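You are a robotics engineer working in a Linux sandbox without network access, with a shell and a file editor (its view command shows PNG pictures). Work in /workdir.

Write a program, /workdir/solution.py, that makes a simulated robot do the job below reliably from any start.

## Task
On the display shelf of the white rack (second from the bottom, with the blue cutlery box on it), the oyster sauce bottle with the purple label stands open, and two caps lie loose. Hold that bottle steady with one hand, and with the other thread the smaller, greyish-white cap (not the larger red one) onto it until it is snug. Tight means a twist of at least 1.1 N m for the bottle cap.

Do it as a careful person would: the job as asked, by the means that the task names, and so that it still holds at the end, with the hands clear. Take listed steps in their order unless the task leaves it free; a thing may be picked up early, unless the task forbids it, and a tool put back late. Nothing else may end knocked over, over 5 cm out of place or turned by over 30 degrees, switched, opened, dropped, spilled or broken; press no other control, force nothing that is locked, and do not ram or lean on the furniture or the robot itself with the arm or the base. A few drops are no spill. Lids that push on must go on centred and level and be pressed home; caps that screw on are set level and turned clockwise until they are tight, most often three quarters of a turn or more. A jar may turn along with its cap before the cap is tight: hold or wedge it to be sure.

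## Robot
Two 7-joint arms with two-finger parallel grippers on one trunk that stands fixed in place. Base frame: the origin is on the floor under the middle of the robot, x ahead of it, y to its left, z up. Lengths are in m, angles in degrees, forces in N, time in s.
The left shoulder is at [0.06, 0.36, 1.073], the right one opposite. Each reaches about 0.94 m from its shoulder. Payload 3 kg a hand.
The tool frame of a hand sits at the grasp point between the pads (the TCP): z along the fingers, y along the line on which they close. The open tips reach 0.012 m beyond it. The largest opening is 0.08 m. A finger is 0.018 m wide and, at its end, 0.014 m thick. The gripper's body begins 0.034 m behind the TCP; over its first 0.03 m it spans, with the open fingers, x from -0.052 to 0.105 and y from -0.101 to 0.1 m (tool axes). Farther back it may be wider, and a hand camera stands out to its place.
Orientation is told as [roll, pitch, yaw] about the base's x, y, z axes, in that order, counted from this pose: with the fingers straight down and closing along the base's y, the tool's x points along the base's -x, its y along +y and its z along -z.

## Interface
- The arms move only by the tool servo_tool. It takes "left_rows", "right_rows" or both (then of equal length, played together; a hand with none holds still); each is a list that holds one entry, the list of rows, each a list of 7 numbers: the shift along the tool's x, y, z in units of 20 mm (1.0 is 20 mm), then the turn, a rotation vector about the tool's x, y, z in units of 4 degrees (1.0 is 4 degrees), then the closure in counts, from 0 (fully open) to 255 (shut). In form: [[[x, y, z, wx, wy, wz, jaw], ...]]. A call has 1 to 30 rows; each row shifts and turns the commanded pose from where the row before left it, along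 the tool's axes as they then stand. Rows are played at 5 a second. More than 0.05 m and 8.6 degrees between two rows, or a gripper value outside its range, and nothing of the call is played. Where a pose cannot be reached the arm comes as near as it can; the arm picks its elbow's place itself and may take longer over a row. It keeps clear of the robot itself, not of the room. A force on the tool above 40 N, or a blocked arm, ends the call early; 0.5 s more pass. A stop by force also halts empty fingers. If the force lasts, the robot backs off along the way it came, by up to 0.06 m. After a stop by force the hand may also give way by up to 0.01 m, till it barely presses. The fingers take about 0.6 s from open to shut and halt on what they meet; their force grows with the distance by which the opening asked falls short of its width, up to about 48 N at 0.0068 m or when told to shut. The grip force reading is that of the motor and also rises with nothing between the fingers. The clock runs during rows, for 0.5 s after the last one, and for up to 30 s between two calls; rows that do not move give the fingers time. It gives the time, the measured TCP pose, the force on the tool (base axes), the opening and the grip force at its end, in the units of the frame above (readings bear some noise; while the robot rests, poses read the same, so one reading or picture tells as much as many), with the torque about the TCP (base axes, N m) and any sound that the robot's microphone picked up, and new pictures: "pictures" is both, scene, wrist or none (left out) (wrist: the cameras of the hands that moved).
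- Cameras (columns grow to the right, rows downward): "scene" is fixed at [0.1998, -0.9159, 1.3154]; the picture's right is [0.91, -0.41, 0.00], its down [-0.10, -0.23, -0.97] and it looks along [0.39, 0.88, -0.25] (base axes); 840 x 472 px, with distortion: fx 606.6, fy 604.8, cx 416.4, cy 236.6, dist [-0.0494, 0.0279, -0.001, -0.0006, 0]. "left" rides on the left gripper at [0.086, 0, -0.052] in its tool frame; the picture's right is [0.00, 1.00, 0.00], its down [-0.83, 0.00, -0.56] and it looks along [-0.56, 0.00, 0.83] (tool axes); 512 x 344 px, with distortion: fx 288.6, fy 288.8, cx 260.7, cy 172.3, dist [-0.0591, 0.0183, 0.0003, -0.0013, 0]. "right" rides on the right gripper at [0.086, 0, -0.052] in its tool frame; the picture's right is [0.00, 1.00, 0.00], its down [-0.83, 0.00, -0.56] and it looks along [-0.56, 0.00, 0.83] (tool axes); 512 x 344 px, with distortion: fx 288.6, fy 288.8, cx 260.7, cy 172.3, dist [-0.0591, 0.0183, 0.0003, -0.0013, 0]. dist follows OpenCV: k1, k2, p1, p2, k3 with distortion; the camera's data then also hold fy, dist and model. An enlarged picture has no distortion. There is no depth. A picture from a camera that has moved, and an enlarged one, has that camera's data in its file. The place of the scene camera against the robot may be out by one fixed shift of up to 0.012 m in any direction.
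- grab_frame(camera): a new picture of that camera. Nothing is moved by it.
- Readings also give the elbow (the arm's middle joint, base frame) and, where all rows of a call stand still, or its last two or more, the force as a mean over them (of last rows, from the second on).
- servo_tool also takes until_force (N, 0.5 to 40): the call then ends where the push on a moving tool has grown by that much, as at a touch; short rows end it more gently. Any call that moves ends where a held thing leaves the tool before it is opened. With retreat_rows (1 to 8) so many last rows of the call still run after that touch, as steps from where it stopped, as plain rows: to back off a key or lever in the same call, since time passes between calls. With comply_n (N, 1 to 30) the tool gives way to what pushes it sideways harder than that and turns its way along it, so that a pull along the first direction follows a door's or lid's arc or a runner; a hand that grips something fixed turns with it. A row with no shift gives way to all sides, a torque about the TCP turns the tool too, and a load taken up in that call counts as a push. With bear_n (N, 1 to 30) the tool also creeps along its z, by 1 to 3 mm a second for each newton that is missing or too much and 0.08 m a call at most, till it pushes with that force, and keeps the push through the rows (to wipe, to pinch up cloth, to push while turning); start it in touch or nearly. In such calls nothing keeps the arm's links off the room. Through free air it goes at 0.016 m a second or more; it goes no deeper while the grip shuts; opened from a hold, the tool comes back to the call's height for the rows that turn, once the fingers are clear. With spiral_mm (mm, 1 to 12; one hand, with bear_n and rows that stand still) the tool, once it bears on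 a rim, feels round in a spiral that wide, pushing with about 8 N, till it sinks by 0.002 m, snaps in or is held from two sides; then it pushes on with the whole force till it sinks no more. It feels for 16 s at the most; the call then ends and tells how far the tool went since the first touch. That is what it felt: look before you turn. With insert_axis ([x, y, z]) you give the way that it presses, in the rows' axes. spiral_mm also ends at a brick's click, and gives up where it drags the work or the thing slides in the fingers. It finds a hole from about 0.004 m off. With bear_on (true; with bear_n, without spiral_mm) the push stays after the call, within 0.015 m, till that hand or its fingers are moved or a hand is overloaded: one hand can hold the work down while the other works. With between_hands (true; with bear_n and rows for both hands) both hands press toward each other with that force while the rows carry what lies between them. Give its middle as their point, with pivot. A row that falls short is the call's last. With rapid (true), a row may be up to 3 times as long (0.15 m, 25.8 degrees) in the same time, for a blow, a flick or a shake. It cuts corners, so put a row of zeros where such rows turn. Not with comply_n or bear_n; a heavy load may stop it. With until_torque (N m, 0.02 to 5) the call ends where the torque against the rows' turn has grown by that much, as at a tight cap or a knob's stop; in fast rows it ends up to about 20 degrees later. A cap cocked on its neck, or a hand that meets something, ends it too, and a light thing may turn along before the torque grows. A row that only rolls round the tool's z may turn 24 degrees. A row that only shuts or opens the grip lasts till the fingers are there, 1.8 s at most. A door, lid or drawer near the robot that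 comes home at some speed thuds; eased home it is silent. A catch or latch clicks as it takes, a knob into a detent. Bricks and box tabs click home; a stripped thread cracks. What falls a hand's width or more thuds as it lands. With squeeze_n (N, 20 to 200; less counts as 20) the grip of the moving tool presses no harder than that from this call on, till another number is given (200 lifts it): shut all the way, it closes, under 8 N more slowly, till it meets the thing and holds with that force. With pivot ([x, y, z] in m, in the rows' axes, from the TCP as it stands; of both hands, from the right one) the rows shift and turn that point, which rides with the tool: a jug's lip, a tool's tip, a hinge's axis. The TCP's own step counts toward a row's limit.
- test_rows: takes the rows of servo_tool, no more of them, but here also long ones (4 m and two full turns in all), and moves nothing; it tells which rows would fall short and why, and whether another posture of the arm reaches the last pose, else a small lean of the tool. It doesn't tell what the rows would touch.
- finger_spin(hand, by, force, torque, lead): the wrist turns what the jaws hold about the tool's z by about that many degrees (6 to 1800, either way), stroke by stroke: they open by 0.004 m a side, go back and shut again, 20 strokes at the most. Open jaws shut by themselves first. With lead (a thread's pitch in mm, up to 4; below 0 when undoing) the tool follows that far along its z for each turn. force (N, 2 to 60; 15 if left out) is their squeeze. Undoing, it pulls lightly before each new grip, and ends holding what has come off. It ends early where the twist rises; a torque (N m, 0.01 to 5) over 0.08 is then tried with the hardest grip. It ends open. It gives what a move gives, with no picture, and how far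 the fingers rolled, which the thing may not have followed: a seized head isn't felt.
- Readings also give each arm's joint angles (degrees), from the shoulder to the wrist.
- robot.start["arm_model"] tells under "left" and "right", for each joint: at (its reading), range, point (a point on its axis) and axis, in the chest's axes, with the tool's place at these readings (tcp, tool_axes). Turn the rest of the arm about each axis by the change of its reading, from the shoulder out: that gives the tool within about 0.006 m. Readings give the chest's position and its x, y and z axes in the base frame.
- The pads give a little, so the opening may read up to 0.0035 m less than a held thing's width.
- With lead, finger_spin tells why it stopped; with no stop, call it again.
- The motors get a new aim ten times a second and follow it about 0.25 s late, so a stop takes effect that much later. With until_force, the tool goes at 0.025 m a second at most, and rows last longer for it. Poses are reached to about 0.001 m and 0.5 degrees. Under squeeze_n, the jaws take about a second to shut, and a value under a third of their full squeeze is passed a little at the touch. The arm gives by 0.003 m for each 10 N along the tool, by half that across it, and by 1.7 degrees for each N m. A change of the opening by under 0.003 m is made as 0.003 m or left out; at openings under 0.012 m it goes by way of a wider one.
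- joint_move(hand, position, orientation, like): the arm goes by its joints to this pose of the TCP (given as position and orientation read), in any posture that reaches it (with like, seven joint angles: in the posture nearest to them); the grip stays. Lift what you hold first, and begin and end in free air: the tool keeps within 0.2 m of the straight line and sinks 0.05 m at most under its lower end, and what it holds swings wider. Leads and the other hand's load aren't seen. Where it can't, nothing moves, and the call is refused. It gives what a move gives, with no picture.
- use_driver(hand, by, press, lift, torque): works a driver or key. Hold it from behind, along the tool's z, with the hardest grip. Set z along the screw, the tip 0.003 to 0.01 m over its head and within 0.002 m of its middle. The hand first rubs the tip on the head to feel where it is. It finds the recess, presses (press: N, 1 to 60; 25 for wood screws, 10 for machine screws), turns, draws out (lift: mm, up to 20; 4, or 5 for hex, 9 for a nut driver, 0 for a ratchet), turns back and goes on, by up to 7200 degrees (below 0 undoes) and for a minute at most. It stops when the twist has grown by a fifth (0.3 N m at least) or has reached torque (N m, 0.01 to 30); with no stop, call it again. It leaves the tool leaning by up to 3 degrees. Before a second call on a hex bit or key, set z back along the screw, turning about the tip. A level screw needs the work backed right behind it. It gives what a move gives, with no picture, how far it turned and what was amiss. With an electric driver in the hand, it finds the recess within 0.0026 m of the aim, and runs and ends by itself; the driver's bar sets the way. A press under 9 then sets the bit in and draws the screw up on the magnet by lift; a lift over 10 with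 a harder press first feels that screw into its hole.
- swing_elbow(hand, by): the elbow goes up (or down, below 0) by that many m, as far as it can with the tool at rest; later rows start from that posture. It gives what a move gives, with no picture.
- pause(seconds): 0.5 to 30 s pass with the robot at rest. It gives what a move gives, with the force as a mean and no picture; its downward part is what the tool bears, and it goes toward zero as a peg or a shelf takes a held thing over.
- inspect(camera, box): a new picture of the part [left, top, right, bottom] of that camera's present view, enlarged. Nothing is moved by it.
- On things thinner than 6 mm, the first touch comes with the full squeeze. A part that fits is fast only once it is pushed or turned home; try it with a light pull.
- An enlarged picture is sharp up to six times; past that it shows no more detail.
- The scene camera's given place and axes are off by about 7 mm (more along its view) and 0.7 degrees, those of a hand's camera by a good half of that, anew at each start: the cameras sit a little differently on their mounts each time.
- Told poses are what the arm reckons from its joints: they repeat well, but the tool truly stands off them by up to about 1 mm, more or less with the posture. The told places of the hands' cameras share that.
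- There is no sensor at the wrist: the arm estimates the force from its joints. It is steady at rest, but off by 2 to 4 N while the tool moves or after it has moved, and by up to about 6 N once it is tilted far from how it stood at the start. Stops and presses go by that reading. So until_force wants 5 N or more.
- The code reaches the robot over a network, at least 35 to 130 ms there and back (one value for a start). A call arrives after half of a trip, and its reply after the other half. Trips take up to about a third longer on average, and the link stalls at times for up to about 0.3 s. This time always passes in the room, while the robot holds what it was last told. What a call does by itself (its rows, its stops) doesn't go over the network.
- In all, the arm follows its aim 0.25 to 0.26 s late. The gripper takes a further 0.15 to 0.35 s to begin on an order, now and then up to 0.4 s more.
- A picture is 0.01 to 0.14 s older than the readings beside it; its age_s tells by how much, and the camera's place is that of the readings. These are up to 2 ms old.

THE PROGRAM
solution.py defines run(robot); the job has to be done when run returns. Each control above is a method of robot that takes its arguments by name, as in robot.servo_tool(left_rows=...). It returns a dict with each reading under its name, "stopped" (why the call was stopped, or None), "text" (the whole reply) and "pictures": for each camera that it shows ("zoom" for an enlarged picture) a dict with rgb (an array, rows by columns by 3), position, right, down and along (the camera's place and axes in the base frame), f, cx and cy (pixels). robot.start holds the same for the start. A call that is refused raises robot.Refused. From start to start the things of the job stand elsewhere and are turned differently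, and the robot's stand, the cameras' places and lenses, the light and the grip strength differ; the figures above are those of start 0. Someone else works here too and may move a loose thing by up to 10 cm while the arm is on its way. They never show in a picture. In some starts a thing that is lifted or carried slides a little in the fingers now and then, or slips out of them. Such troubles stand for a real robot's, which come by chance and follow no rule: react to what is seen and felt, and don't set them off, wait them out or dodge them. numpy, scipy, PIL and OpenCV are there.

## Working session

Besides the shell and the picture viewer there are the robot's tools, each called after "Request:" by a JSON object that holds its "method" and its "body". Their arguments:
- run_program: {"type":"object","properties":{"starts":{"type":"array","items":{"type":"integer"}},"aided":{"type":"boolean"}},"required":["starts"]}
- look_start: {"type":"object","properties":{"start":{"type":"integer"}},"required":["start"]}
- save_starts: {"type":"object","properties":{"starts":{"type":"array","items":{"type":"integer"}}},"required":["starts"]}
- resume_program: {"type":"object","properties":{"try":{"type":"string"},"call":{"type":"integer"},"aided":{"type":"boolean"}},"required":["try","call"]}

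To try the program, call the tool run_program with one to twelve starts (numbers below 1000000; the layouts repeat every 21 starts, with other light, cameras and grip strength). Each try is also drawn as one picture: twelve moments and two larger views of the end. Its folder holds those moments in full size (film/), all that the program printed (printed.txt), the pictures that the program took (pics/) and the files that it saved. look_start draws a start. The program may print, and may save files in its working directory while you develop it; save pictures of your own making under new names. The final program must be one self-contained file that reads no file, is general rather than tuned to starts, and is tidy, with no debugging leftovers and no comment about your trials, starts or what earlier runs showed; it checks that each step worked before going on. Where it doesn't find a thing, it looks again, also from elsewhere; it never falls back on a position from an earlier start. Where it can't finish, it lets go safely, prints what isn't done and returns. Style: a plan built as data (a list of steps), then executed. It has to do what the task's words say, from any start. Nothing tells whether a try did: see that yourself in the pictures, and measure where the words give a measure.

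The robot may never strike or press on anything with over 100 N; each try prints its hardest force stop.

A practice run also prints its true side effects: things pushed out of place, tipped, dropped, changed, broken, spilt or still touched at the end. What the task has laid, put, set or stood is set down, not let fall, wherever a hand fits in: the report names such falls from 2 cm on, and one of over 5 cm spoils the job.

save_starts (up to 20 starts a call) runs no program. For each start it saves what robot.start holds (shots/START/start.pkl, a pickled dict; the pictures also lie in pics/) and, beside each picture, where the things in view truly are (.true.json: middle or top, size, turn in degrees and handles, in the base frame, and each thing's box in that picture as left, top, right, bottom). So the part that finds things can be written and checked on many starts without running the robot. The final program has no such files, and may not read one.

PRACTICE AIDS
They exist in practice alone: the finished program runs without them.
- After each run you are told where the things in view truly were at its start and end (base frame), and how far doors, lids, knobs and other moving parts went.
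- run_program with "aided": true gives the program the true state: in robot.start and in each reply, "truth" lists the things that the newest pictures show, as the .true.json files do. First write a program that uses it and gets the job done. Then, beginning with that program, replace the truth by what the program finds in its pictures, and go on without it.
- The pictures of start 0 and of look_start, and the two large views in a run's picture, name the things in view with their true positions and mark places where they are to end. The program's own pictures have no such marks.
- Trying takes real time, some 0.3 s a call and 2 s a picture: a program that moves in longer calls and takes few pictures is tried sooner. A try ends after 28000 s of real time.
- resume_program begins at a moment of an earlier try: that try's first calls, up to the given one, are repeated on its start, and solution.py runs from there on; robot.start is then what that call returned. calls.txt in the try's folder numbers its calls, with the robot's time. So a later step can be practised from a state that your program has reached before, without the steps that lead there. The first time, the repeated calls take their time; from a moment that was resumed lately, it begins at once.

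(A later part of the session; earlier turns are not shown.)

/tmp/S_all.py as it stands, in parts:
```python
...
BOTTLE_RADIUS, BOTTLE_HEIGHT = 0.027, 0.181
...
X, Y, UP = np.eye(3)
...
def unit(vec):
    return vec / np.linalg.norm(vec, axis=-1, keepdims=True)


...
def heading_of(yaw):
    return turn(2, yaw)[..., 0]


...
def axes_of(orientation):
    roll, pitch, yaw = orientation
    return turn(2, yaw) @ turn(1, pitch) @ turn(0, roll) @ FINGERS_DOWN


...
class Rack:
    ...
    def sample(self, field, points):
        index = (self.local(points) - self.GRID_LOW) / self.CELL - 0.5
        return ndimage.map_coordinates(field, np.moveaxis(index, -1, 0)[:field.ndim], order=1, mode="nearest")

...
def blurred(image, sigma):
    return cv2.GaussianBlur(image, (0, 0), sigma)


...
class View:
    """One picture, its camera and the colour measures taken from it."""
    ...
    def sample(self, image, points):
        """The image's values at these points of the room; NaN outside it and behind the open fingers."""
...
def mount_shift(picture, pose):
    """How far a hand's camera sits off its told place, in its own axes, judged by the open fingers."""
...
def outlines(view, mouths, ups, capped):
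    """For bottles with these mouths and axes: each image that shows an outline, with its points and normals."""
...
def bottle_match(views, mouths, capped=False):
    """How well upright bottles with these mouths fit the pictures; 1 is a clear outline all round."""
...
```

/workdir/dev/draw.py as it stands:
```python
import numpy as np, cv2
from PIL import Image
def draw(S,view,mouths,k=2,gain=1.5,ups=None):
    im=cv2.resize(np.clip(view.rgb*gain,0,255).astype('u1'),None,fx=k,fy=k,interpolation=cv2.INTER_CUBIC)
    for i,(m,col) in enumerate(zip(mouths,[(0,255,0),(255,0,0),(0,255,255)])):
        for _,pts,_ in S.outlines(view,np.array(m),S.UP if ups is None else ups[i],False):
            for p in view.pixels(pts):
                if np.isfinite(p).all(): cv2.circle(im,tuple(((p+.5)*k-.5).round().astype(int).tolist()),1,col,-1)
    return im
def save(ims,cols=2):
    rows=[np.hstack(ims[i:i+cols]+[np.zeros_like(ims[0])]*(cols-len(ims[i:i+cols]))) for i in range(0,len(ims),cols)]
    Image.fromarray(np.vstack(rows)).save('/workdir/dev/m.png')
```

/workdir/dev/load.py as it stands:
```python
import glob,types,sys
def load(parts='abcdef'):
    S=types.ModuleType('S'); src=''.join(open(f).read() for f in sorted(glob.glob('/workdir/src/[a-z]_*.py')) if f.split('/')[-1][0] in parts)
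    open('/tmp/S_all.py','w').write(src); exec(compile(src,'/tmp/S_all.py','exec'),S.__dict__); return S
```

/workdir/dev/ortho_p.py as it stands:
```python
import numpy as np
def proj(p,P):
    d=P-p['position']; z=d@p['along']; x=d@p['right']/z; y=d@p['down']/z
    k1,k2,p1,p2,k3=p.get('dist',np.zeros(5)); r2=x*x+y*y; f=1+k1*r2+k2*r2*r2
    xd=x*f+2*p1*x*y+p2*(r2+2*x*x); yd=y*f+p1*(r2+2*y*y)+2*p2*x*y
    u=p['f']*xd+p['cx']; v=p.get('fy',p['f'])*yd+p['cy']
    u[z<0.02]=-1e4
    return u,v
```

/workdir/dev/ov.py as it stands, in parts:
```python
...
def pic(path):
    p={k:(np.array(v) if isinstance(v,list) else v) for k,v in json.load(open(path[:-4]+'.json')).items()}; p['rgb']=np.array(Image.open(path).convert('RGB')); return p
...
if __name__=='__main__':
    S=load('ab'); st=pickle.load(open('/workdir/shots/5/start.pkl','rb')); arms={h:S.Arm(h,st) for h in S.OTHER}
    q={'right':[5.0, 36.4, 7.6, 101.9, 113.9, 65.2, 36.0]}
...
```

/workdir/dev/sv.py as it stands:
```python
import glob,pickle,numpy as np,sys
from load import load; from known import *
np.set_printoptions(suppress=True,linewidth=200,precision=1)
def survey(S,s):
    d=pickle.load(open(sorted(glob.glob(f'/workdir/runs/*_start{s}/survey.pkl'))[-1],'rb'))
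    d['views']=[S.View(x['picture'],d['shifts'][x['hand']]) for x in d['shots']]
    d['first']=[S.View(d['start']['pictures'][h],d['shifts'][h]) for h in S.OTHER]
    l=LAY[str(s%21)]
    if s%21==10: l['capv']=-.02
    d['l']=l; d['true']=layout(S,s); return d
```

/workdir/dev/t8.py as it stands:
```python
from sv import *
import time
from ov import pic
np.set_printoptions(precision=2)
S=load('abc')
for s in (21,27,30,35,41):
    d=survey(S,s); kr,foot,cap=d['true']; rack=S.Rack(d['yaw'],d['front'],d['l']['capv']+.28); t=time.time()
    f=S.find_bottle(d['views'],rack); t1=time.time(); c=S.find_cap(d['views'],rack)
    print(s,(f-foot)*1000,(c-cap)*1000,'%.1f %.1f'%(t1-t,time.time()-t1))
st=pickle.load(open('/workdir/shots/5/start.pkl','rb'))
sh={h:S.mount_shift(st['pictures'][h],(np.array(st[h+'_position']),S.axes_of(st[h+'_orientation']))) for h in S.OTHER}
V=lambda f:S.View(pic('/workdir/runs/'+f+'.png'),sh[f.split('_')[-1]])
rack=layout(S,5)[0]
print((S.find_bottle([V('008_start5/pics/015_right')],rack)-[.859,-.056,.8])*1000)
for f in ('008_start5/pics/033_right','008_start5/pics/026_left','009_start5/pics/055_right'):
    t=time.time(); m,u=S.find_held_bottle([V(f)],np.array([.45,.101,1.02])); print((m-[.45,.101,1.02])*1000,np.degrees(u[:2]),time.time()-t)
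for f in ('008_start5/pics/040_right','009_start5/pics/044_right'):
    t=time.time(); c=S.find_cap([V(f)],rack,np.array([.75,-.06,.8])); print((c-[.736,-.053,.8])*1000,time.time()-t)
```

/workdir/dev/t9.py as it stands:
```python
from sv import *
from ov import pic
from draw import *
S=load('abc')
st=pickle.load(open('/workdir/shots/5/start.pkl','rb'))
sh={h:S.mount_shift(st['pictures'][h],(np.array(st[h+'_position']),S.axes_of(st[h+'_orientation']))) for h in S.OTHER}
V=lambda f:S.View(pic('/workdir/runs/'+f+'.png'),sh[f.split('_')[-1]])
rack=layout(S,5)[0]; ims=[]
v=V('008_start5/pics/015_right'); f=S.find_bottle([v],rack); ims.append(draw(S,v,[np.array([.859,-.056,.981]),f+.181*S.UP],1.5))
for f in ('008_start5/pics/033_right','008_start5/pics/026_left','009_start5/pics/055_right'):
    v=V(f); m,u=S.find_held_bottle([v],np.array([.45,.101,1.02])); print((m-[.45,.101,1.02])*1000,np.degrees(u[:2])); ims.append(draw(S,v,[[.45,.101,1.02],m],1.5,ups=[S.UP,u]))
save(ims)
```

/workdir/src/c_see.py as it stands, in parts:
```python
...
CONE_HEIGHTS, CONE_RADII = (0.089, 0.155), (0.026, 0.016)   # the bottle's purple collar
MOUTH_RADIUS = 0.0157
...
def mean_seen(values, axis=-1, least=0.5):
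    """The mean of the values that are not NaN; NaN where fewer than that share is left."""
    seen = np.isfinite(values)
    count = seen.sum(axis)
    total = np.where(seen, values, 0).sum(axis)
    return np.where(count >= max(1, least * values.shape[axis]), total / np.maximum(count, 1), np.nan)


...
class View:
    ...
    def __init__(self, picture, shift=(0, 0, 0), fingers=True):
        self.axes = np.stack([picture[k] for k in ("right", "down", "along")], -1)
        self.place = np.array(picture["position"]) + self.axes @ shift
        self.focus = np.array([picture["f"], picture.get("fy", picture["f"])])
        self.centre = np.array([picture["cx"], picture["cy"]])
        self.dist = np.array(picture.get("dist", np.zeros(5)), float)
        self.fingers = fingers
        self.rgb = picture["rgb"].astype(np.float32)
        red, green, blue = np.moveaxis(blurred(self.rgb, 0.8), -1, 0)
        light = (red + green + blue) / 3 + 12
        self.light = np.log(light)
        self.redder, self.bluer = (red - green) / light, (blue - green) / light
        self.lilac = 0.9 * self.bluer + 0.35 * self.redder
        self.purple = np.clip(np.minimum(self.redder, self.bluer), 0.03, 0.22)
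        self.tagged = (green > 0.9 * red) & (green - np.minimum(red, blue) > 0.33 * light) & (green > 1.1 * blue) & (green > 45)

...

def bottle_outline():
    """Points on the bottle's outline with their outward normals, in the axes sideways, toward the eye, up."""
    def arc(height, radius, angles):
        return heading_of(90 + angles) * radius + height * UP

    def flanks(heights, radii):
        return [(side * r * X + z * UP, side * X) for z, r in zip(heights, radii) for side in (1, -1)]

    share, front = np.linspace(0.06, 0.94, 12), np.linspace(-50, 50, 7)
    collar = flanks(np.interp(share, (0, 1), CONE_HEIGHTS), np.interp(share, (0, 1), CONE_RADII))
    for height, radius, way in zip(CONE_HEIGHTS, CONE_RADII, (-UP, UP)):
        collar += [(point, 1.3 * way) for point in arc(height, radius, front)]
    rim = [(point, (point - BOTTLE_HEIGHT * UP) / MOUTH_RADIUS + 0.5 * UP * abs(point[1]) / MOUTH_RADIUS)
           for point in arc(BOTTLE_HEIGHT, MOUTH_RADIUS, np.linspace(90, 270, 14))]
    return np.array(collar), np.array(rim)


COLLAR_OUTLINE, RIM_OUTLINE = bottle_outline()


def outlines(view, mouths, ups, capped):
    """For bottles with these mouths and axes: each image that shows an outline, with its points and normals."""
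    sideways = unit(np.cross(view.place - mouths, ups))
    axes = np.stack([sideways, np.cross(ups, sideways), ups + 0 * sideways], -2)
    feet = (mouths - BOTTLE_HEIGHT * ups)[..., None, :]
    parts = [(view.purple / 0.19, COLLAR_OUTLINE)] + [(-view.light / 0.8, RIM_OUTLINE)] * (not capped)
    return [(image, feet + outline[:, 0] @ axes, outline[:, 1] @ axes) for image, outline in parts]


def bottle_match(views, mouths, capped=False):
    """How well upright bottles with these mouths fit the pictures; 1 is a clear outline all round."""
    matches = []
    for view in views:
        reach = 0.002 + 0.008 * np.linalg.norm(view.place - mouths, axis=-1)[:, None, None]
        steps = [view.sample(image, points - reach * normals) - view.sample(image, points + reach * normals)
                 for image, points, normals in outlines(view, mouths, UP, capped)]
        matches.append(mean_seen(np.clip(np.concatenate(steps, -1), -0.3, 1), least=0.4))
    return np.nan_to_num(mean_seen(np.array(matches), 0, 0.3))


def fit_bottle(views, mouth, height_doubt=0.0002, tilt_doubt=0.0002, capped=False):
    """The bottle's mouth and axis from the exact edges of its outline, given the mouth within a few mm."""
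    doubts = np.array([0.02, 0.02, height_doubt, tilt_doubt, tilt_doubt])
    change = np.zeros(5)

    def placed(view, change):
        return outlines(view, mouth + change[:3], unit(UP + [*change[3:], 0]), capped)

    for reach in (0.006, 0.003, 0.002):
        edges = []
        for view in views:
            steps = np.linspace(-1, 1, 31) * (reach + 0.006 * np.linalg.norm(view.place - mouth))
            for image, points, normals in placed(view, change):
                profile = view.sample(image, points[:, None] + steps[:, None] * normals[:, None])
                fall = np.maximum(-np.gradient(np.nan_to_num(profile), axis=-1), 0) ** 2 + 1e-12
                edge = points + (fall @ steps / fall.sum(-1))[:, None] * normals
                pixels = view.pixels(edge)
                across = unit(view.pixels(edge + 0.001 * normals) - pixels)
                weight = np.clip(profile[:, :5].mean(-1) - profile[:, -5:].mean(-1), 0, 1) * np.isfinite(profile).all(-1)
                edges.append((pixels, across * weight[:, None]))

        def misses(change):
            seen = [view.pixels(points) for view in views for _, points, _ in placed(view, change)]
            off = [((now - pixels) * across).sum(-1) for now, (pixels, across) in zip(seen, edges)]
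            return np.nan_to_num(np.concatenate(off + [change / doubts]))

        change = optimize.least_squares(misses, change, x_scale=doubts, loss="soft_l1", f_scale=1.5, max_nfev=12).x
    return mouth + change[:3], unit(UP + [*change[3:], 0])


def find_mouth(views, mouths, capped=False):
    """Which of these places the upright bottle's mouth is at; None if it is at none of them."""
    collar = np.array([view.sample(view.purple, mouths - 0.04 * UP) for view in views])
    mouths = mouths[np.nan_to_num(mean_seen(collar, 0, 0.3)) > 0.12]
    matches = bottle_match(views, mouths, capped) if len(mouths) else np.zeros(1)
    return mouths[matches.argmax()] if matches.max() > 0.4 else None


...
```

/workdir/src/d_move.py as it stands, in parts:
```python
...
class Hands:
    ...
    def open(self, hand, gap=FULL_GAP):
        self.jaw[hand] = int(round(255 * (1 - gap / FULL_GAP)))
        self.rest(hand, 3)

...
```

View /workdir/dev/m.png

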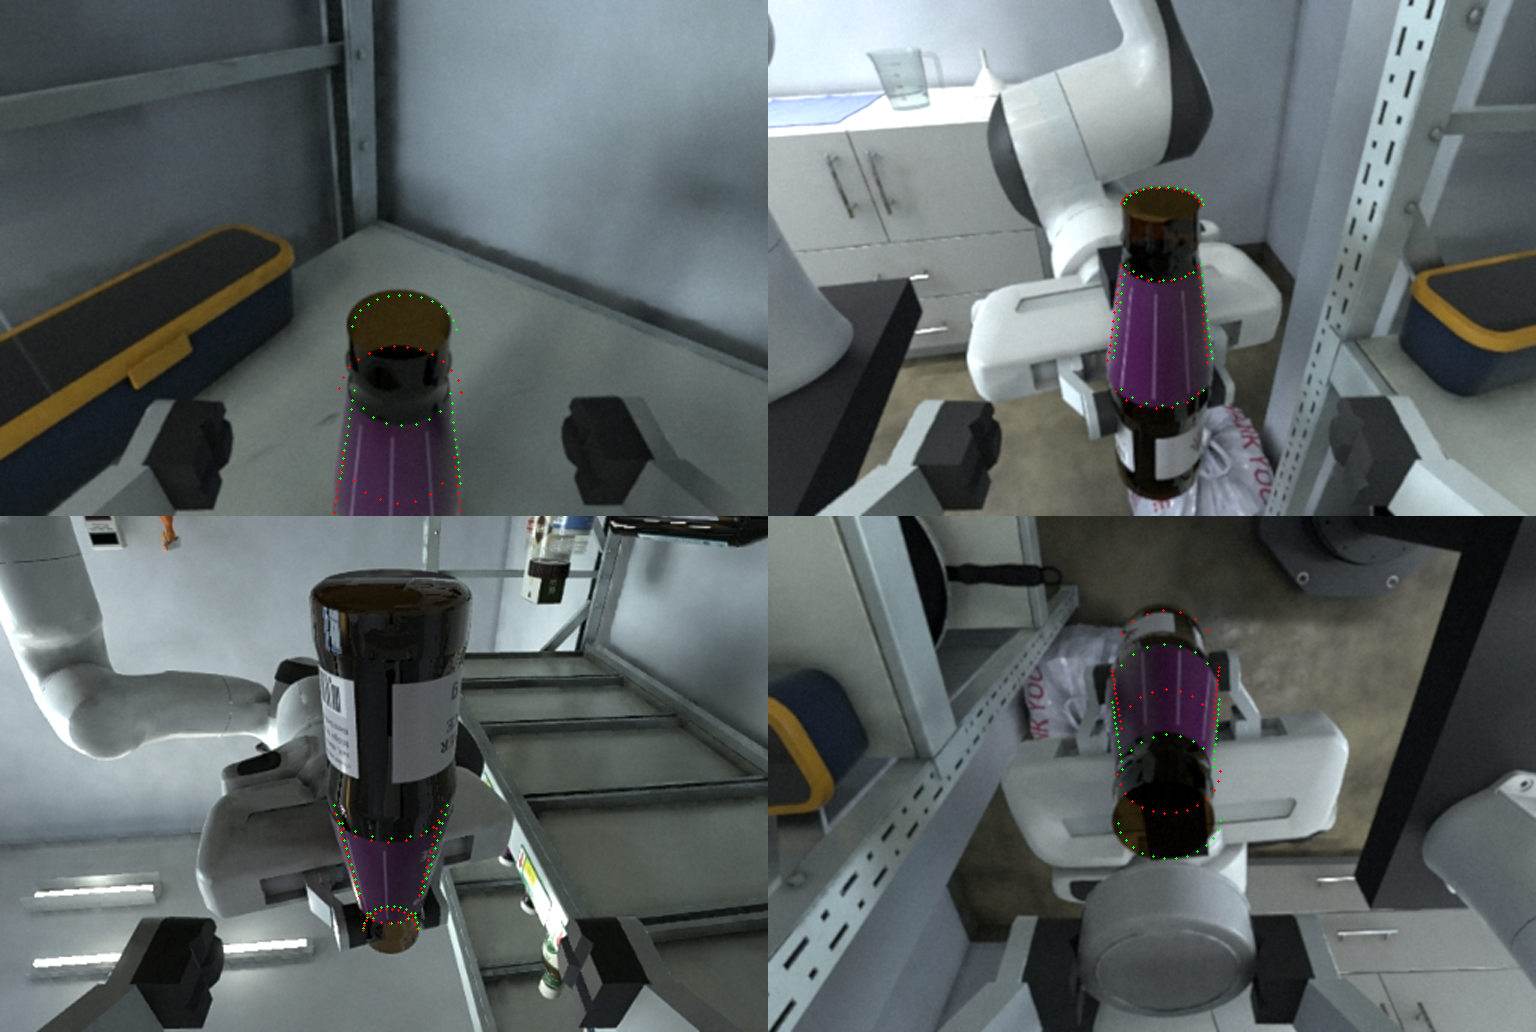

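```bash
cd /workdir/dev; cat > t10.py <<'E'
from sv import *
from ov import pic
from draw import *
np.set_printoptions(precision=1,linewidth=250)
S=load('abc')
st=pickle.load(open('/workdir/shots/5/start.pkl','rb'))
sh={h:S.mount_shift(st['pictures'][h],(np.array(st[h+'_position']),S.axes_of(st[h+'_orientation']))) for h in S.OTHER}
print(sh)
V=lambda f:S.View(pic('/workdir/runs/'+f+'.png'),sh[f.split('_')[-1]])
ims=[]
for f,ms in (('008_start5/pics/015_right',[[.859,-.056,.981],[.84,-.07,.981]]),('009_start5/pics/055_right',[[.45,.101,1.02],[.45,.088,1.013]])):
    view=V(f)
    for m in ms:
        m=np.array([m]); reach = 0.002 + 0.008 * np.linalg.norm(view.place - m, axis=-1)[:, None, None]
        print(S.bottle_match([view],m)[0],view.sample(view.purple,m-.04*S.UP))
        for image, points, normals in S.outlines(view, m, S.UP, False):
            print('  ',(view.sample(image, points - reach * normals) - view.sample(image, points + reach * normals))[0])
    ims+=[np.repeat((view.purple*1100).astype('u1')[...,None],3,-1),np.repeat(np.clip((np.log(S.blurred(view.rgb[...,2],.8)+6)-2)*80,0,255).astype('u1')[...,None],3,-1)]
save(ims)
E
python3 t10.py
```

```text
{'left': array([ 0., -0.,  0.]), 'right': array([-0., -0., -0.])}
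0.6800827874077691 [0.]
   [1.  0.1 1.  0.  1.  0.  1.  0.  1.  0.  1.  0.  1.  0.1 1.  0.  1.  0.1 0.3 0.1 0.  0.  0.  0.  nan nan nan nan nan nan nan 1.  1.  1.  1.  1.  1.  0.8]
   [1.4 1.3 1.2 1.2 1.1 1.1 1.1 1.1 1.  1.  0.9 0.9 1.1 1.1]
0.4889053768581814 [0.2]
   [ nan  nan  nan  nan  nan  nan  nan  nan  0.7  nan  0.9  0.   1.   0.1  1.   0.1  1.   0.2  1.   0.1  1.   0.2  1.   0.2  nan  nan  nan  nan  nan  nan  nan  0.1  0.   0.   0.   0.  -0.   0.2]
   [-0.   0.2  0.8  1.2  1.3  0.4  1.   1.1  0.7  0.5 -0.1  1.3  0.8  0.4]
0.7279344705434946 [0.]
   [1.  1.  1.  0.9 1.  0.8 1.  0.6 1.  0.3 1.  0.2 1.  0.1 1.  0.  1.  0.  1.  0.  0.  0.  0.  0.  0.7 1.  1.  1.  0.9 0.2 0.1 0.8 0.8 1.  1.  0.9 0.6 0. ]
   [1.2 1.4 1.1 2.  1.3 2.1 2.1 2.3 2.5 2.6 2.9 2.7 1.7 1.4]
0.5221402094914362 [0.2]
   [ 0.1  0.2  0.6  0.3  0.8  0.5  1.   0.7  1.   0.7  1.   0.9  1.   1.   1.   0.9  1.   0.9  1.   0.8  1.   0.4  1.   0.4  0.   0.   0.   0.   0.   0.   0.   0.   0.   0.   0.   0.  -0.2 -0. ]
   [1.1 0.9 1.7 1.1 1.  0.2 0.1 0.2 0.2 0.3 2.3 1.3 0.9 0.4]
```

View /workdir/dev/m.png

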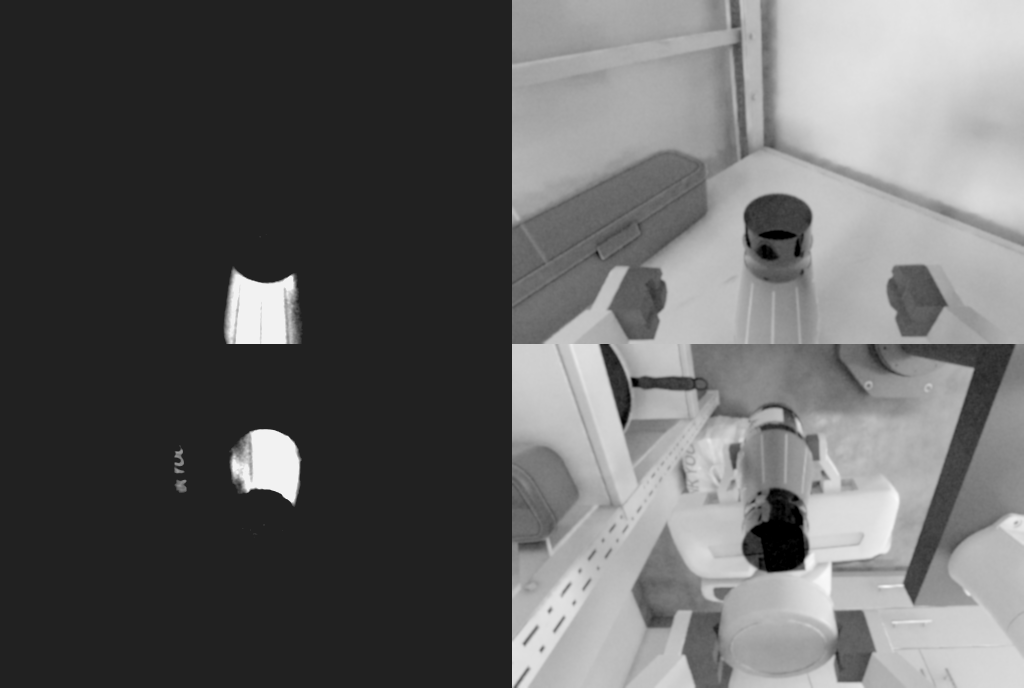

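```bash
cd /workdir; python3 - <<'E'
import re
s=open('src/c_see.py').read()
s=s.replace("""        self.purple = np.clip(np.minimum(self.redder, self.bluer), 0.03, 0.22)
""","""        self.purple = np.clip(np.minimum(self.redder, self.bluer) - 0.03, 0, 0.17) / 0.17
        self.glassy = 1.4 - 1.4 * blue / (ndimage.maximum_filter(blue, 21) + 6)   # brown glass passes no blue
""")
a=s.index("def bottle_outline():"); b=s.index("def bottle_match(")
s=s[:a]+'''def bottle_outline():
    """Points on the bottle's outline with their outward normals, in the axes sideways, toward the eye, up."""
    def flanks(heights, radii):
        return [(side * r * X + z * UP, side * X) for z, r in zip(heights, radii) for side in (1, -1)]

    share = np.linspace(0.06, 0.94, 9)
    sides = flanks(np.interp(share, (0, 1), CONE_HEIGHTS), np.interp(share, (0, 1), CONE_RADII))
    hems = [(radius * way + height * UP, outward) for way in heading_of(np.linspace(45, 135, 9))
            for height, radius, outward in zip(CONE_HEIGHTS, CONE_RADII, (-1.3 * UP, 1.3 * UP))]
    rim = [(MOUTH_RADIUS * way + BOTTLE_HEIGHT * UP, way + 0.5 * abs(way[1]) * UP)
           for way in heading_of(np.linspace(180, 360, 16))]
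    return np.array(sides), np.array(hems), np.array(rim + flanks([0.176, 0.179], [MOUTH_RADIUS] * 2))


COLLAR_SIDES, COLLAR_HEMS, RIM = bottle_outline()


def outlines(view, mouths, ups, capped):
    """For bottles with these mouths and axes: each image that shows an edge, its points, normals and weight."""
    sideways = unit(np.cross(view.place - mouths, ups))
    axes = np.stack([sideways, np.cross(ups, sideways), ups + 0 * sideways], -2)
    feet = (mouths - BOTTLE_HEIGHT * ups)[..., None, :]
    parts = [(view.purple, COLLAR_SIDES, 0.3), (view.purple, COLLAR_HEMS, 1)] + [(view.glassy, RIM, 1)] * (not capped)
    return [(image, feet + edge[:, 0] @ axes, edge[:, 1] @ axes, weight) for image, edge, weight in parts]


'''+s[b:]
s=s.replace("for image, points, normals in outlines(view, mouths, UP, capped)]","for image, points, normals, _ in outlines(view, mouths, UP, capped)]")
s=s.replace("for image, points, normals in placed(view, change):","for image, points, normals, trust in placed(view, change):")
s=s.replace("edges.append((pixels, across * weight[:, None]))","edges.append((pixels, across * trust * weight[:, None]))")
s=s.replace("for _, points, _ in placed(view, change)]","for _, points, _, _ in placed(view, change)]")
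s=s.replace("""    collar = np.array([view.sample(view.purple, mouths - 0.04 * UP) for view in views])
    mouths = mouths[np.nan_to_num(mean_seen(collar, 0, 0.3)) > 0.12]
""","""    collar = [view.sample(view.purple, mouths - 0.042 * UP + 0.018 * unit((view.place - mouths) * [1, 1, 0]))
              for view in views]
    mouths = mouths[np.nan_to_num(mean_seen(np.array(collar), 0, 0.3)) > 0.45]
""")
open('src/c_see.py','w').write(s)
E
cd dev; sed -i 's/for _,pts,_ in S.outlines/for _,pts,_,_ in S.outlines/' draw.py; sed -i "s/'008_start5\/pics\/026_left',//" t9.py;  python3 t9.py; sed -i 's/for s in (21,27,30,35,41)/for s in range(21,42)/' t8.py; python3 t8.py | paste - - | head -22
```

```text
[-1.1 -1.2  0.7] [2.2 0.6]
[ 1.7 -1.1  1.7] [ 1.5 -0.1]
   cap votes 2.25 next 1.82 of 6	21 [0.46 0.87 0.  ] [-2.11 -2.21  0.  ] 0.2 0.3
   cap votes 4.27 next 0.97 of 6	22 [ 1.14 -2.    0.  ] [ 0. -3.  0.] 0.2 0.3
   cap votes 3.28 next 1.00 of 6	23 [-0.32 -1.07  0.  ] [-1.36 -1.86  0.  ] 0.2 0.3
   cap votes 3.37 next 1.12 of 6	24 [3.31 0.07 0.  ] [-1.51  2.43  0.  ] 0.2 0.3
   cap votes 4.76 next 1.59 of 6	25 [ 1.64 -0.61  0.  ] [-0.12  0.14  0.  ] 0.1 0.3
   cap votes 4.87 next 1.13 of 6	26 [-2.56  0.09  0.  ] [-4.69  0.34  0.  ] 0.2 0.3
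   cap votes 3.47 next 1.70 of 6	27 [-1.22 -1.77  0.  ] [-0.44 -2.48  0.  ] 0.1 0.3
   cap votes 3.21 next 1.00 of 6	28 [-2.21 -0.58  0.  ] [-5.46 -2.45  0.  ] 0.1 0.3
   cap votes 5.03 next 1.37 of 6	29 [3.7  3.47 0.  ] [-1.34  0.14  0.  ] 0.2 0.3
   cap votes 4.20 next 1.09 of 6	30 [-5.29 -2.29  0.  ] [-2.12  2.12  0.  ] 0.1 0.3
   cap votes 4.45 next 2.00 of 6	31 [-4.45 -0.84  0.  ] [-5. -0.  0.] 0.1 0.3
   cap votes 4.32 next 1.18 of 6	32 [-0.49  0.82  0.  ] [-2. -0.  0.] 0.2 0.3
   cap votes 4.09 next 0.79 of 6	33 [-4.7   1.75  0.  ] [0. 3. 0.] 0.2 0.3
   cap votes 3.82 next 1.33 of 6	34 [-3.01  1.95  0.  ] [-1.41  1.41  0.  ] 0.2 0.3
   cap votes 4.00 next 0.92 of 6	35 [-7.9  -3.56  0.  ] [-6. -3.  0.] 0.2 0.3
   cap votes 4.51 next 0.72 of 6	36 [-8.48  3.44  0.  ] [-5.  6.  0.] 0.2 0.3
   cap votes 4.93 next 0.79 of 6	37 [-4.02 -3.01  0.  ] [-2.67 -3.09  0.  ] 0.2 0.3
   cap votes 3.16 next 1.00 of 6	38 [ 0.61 -0.66  0.  ] [-1. -0.  0.] 0.2 0.3
   cap votes 3.89 next 1.38 of 6	39 [-4.98  4.27  0.  ] [-3.8   5.69  0.  ] 0.2 0.3
   cap votes 4.16 next 0.81 of 6	40 [-0.47 -6.54  0.  ] [-1.61 -2.84  0.  ] 0.2 0.3
   cap votes 2.64 next 1.20 of 6	41 [0.49 1.13 0.  ] [-2.  6.  0.] 0.2 0.3
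[-1.1   1.13  0.  ]	[-1.13 -1.17  0.74] [2.16 0.64] 0.06837224960327148
```

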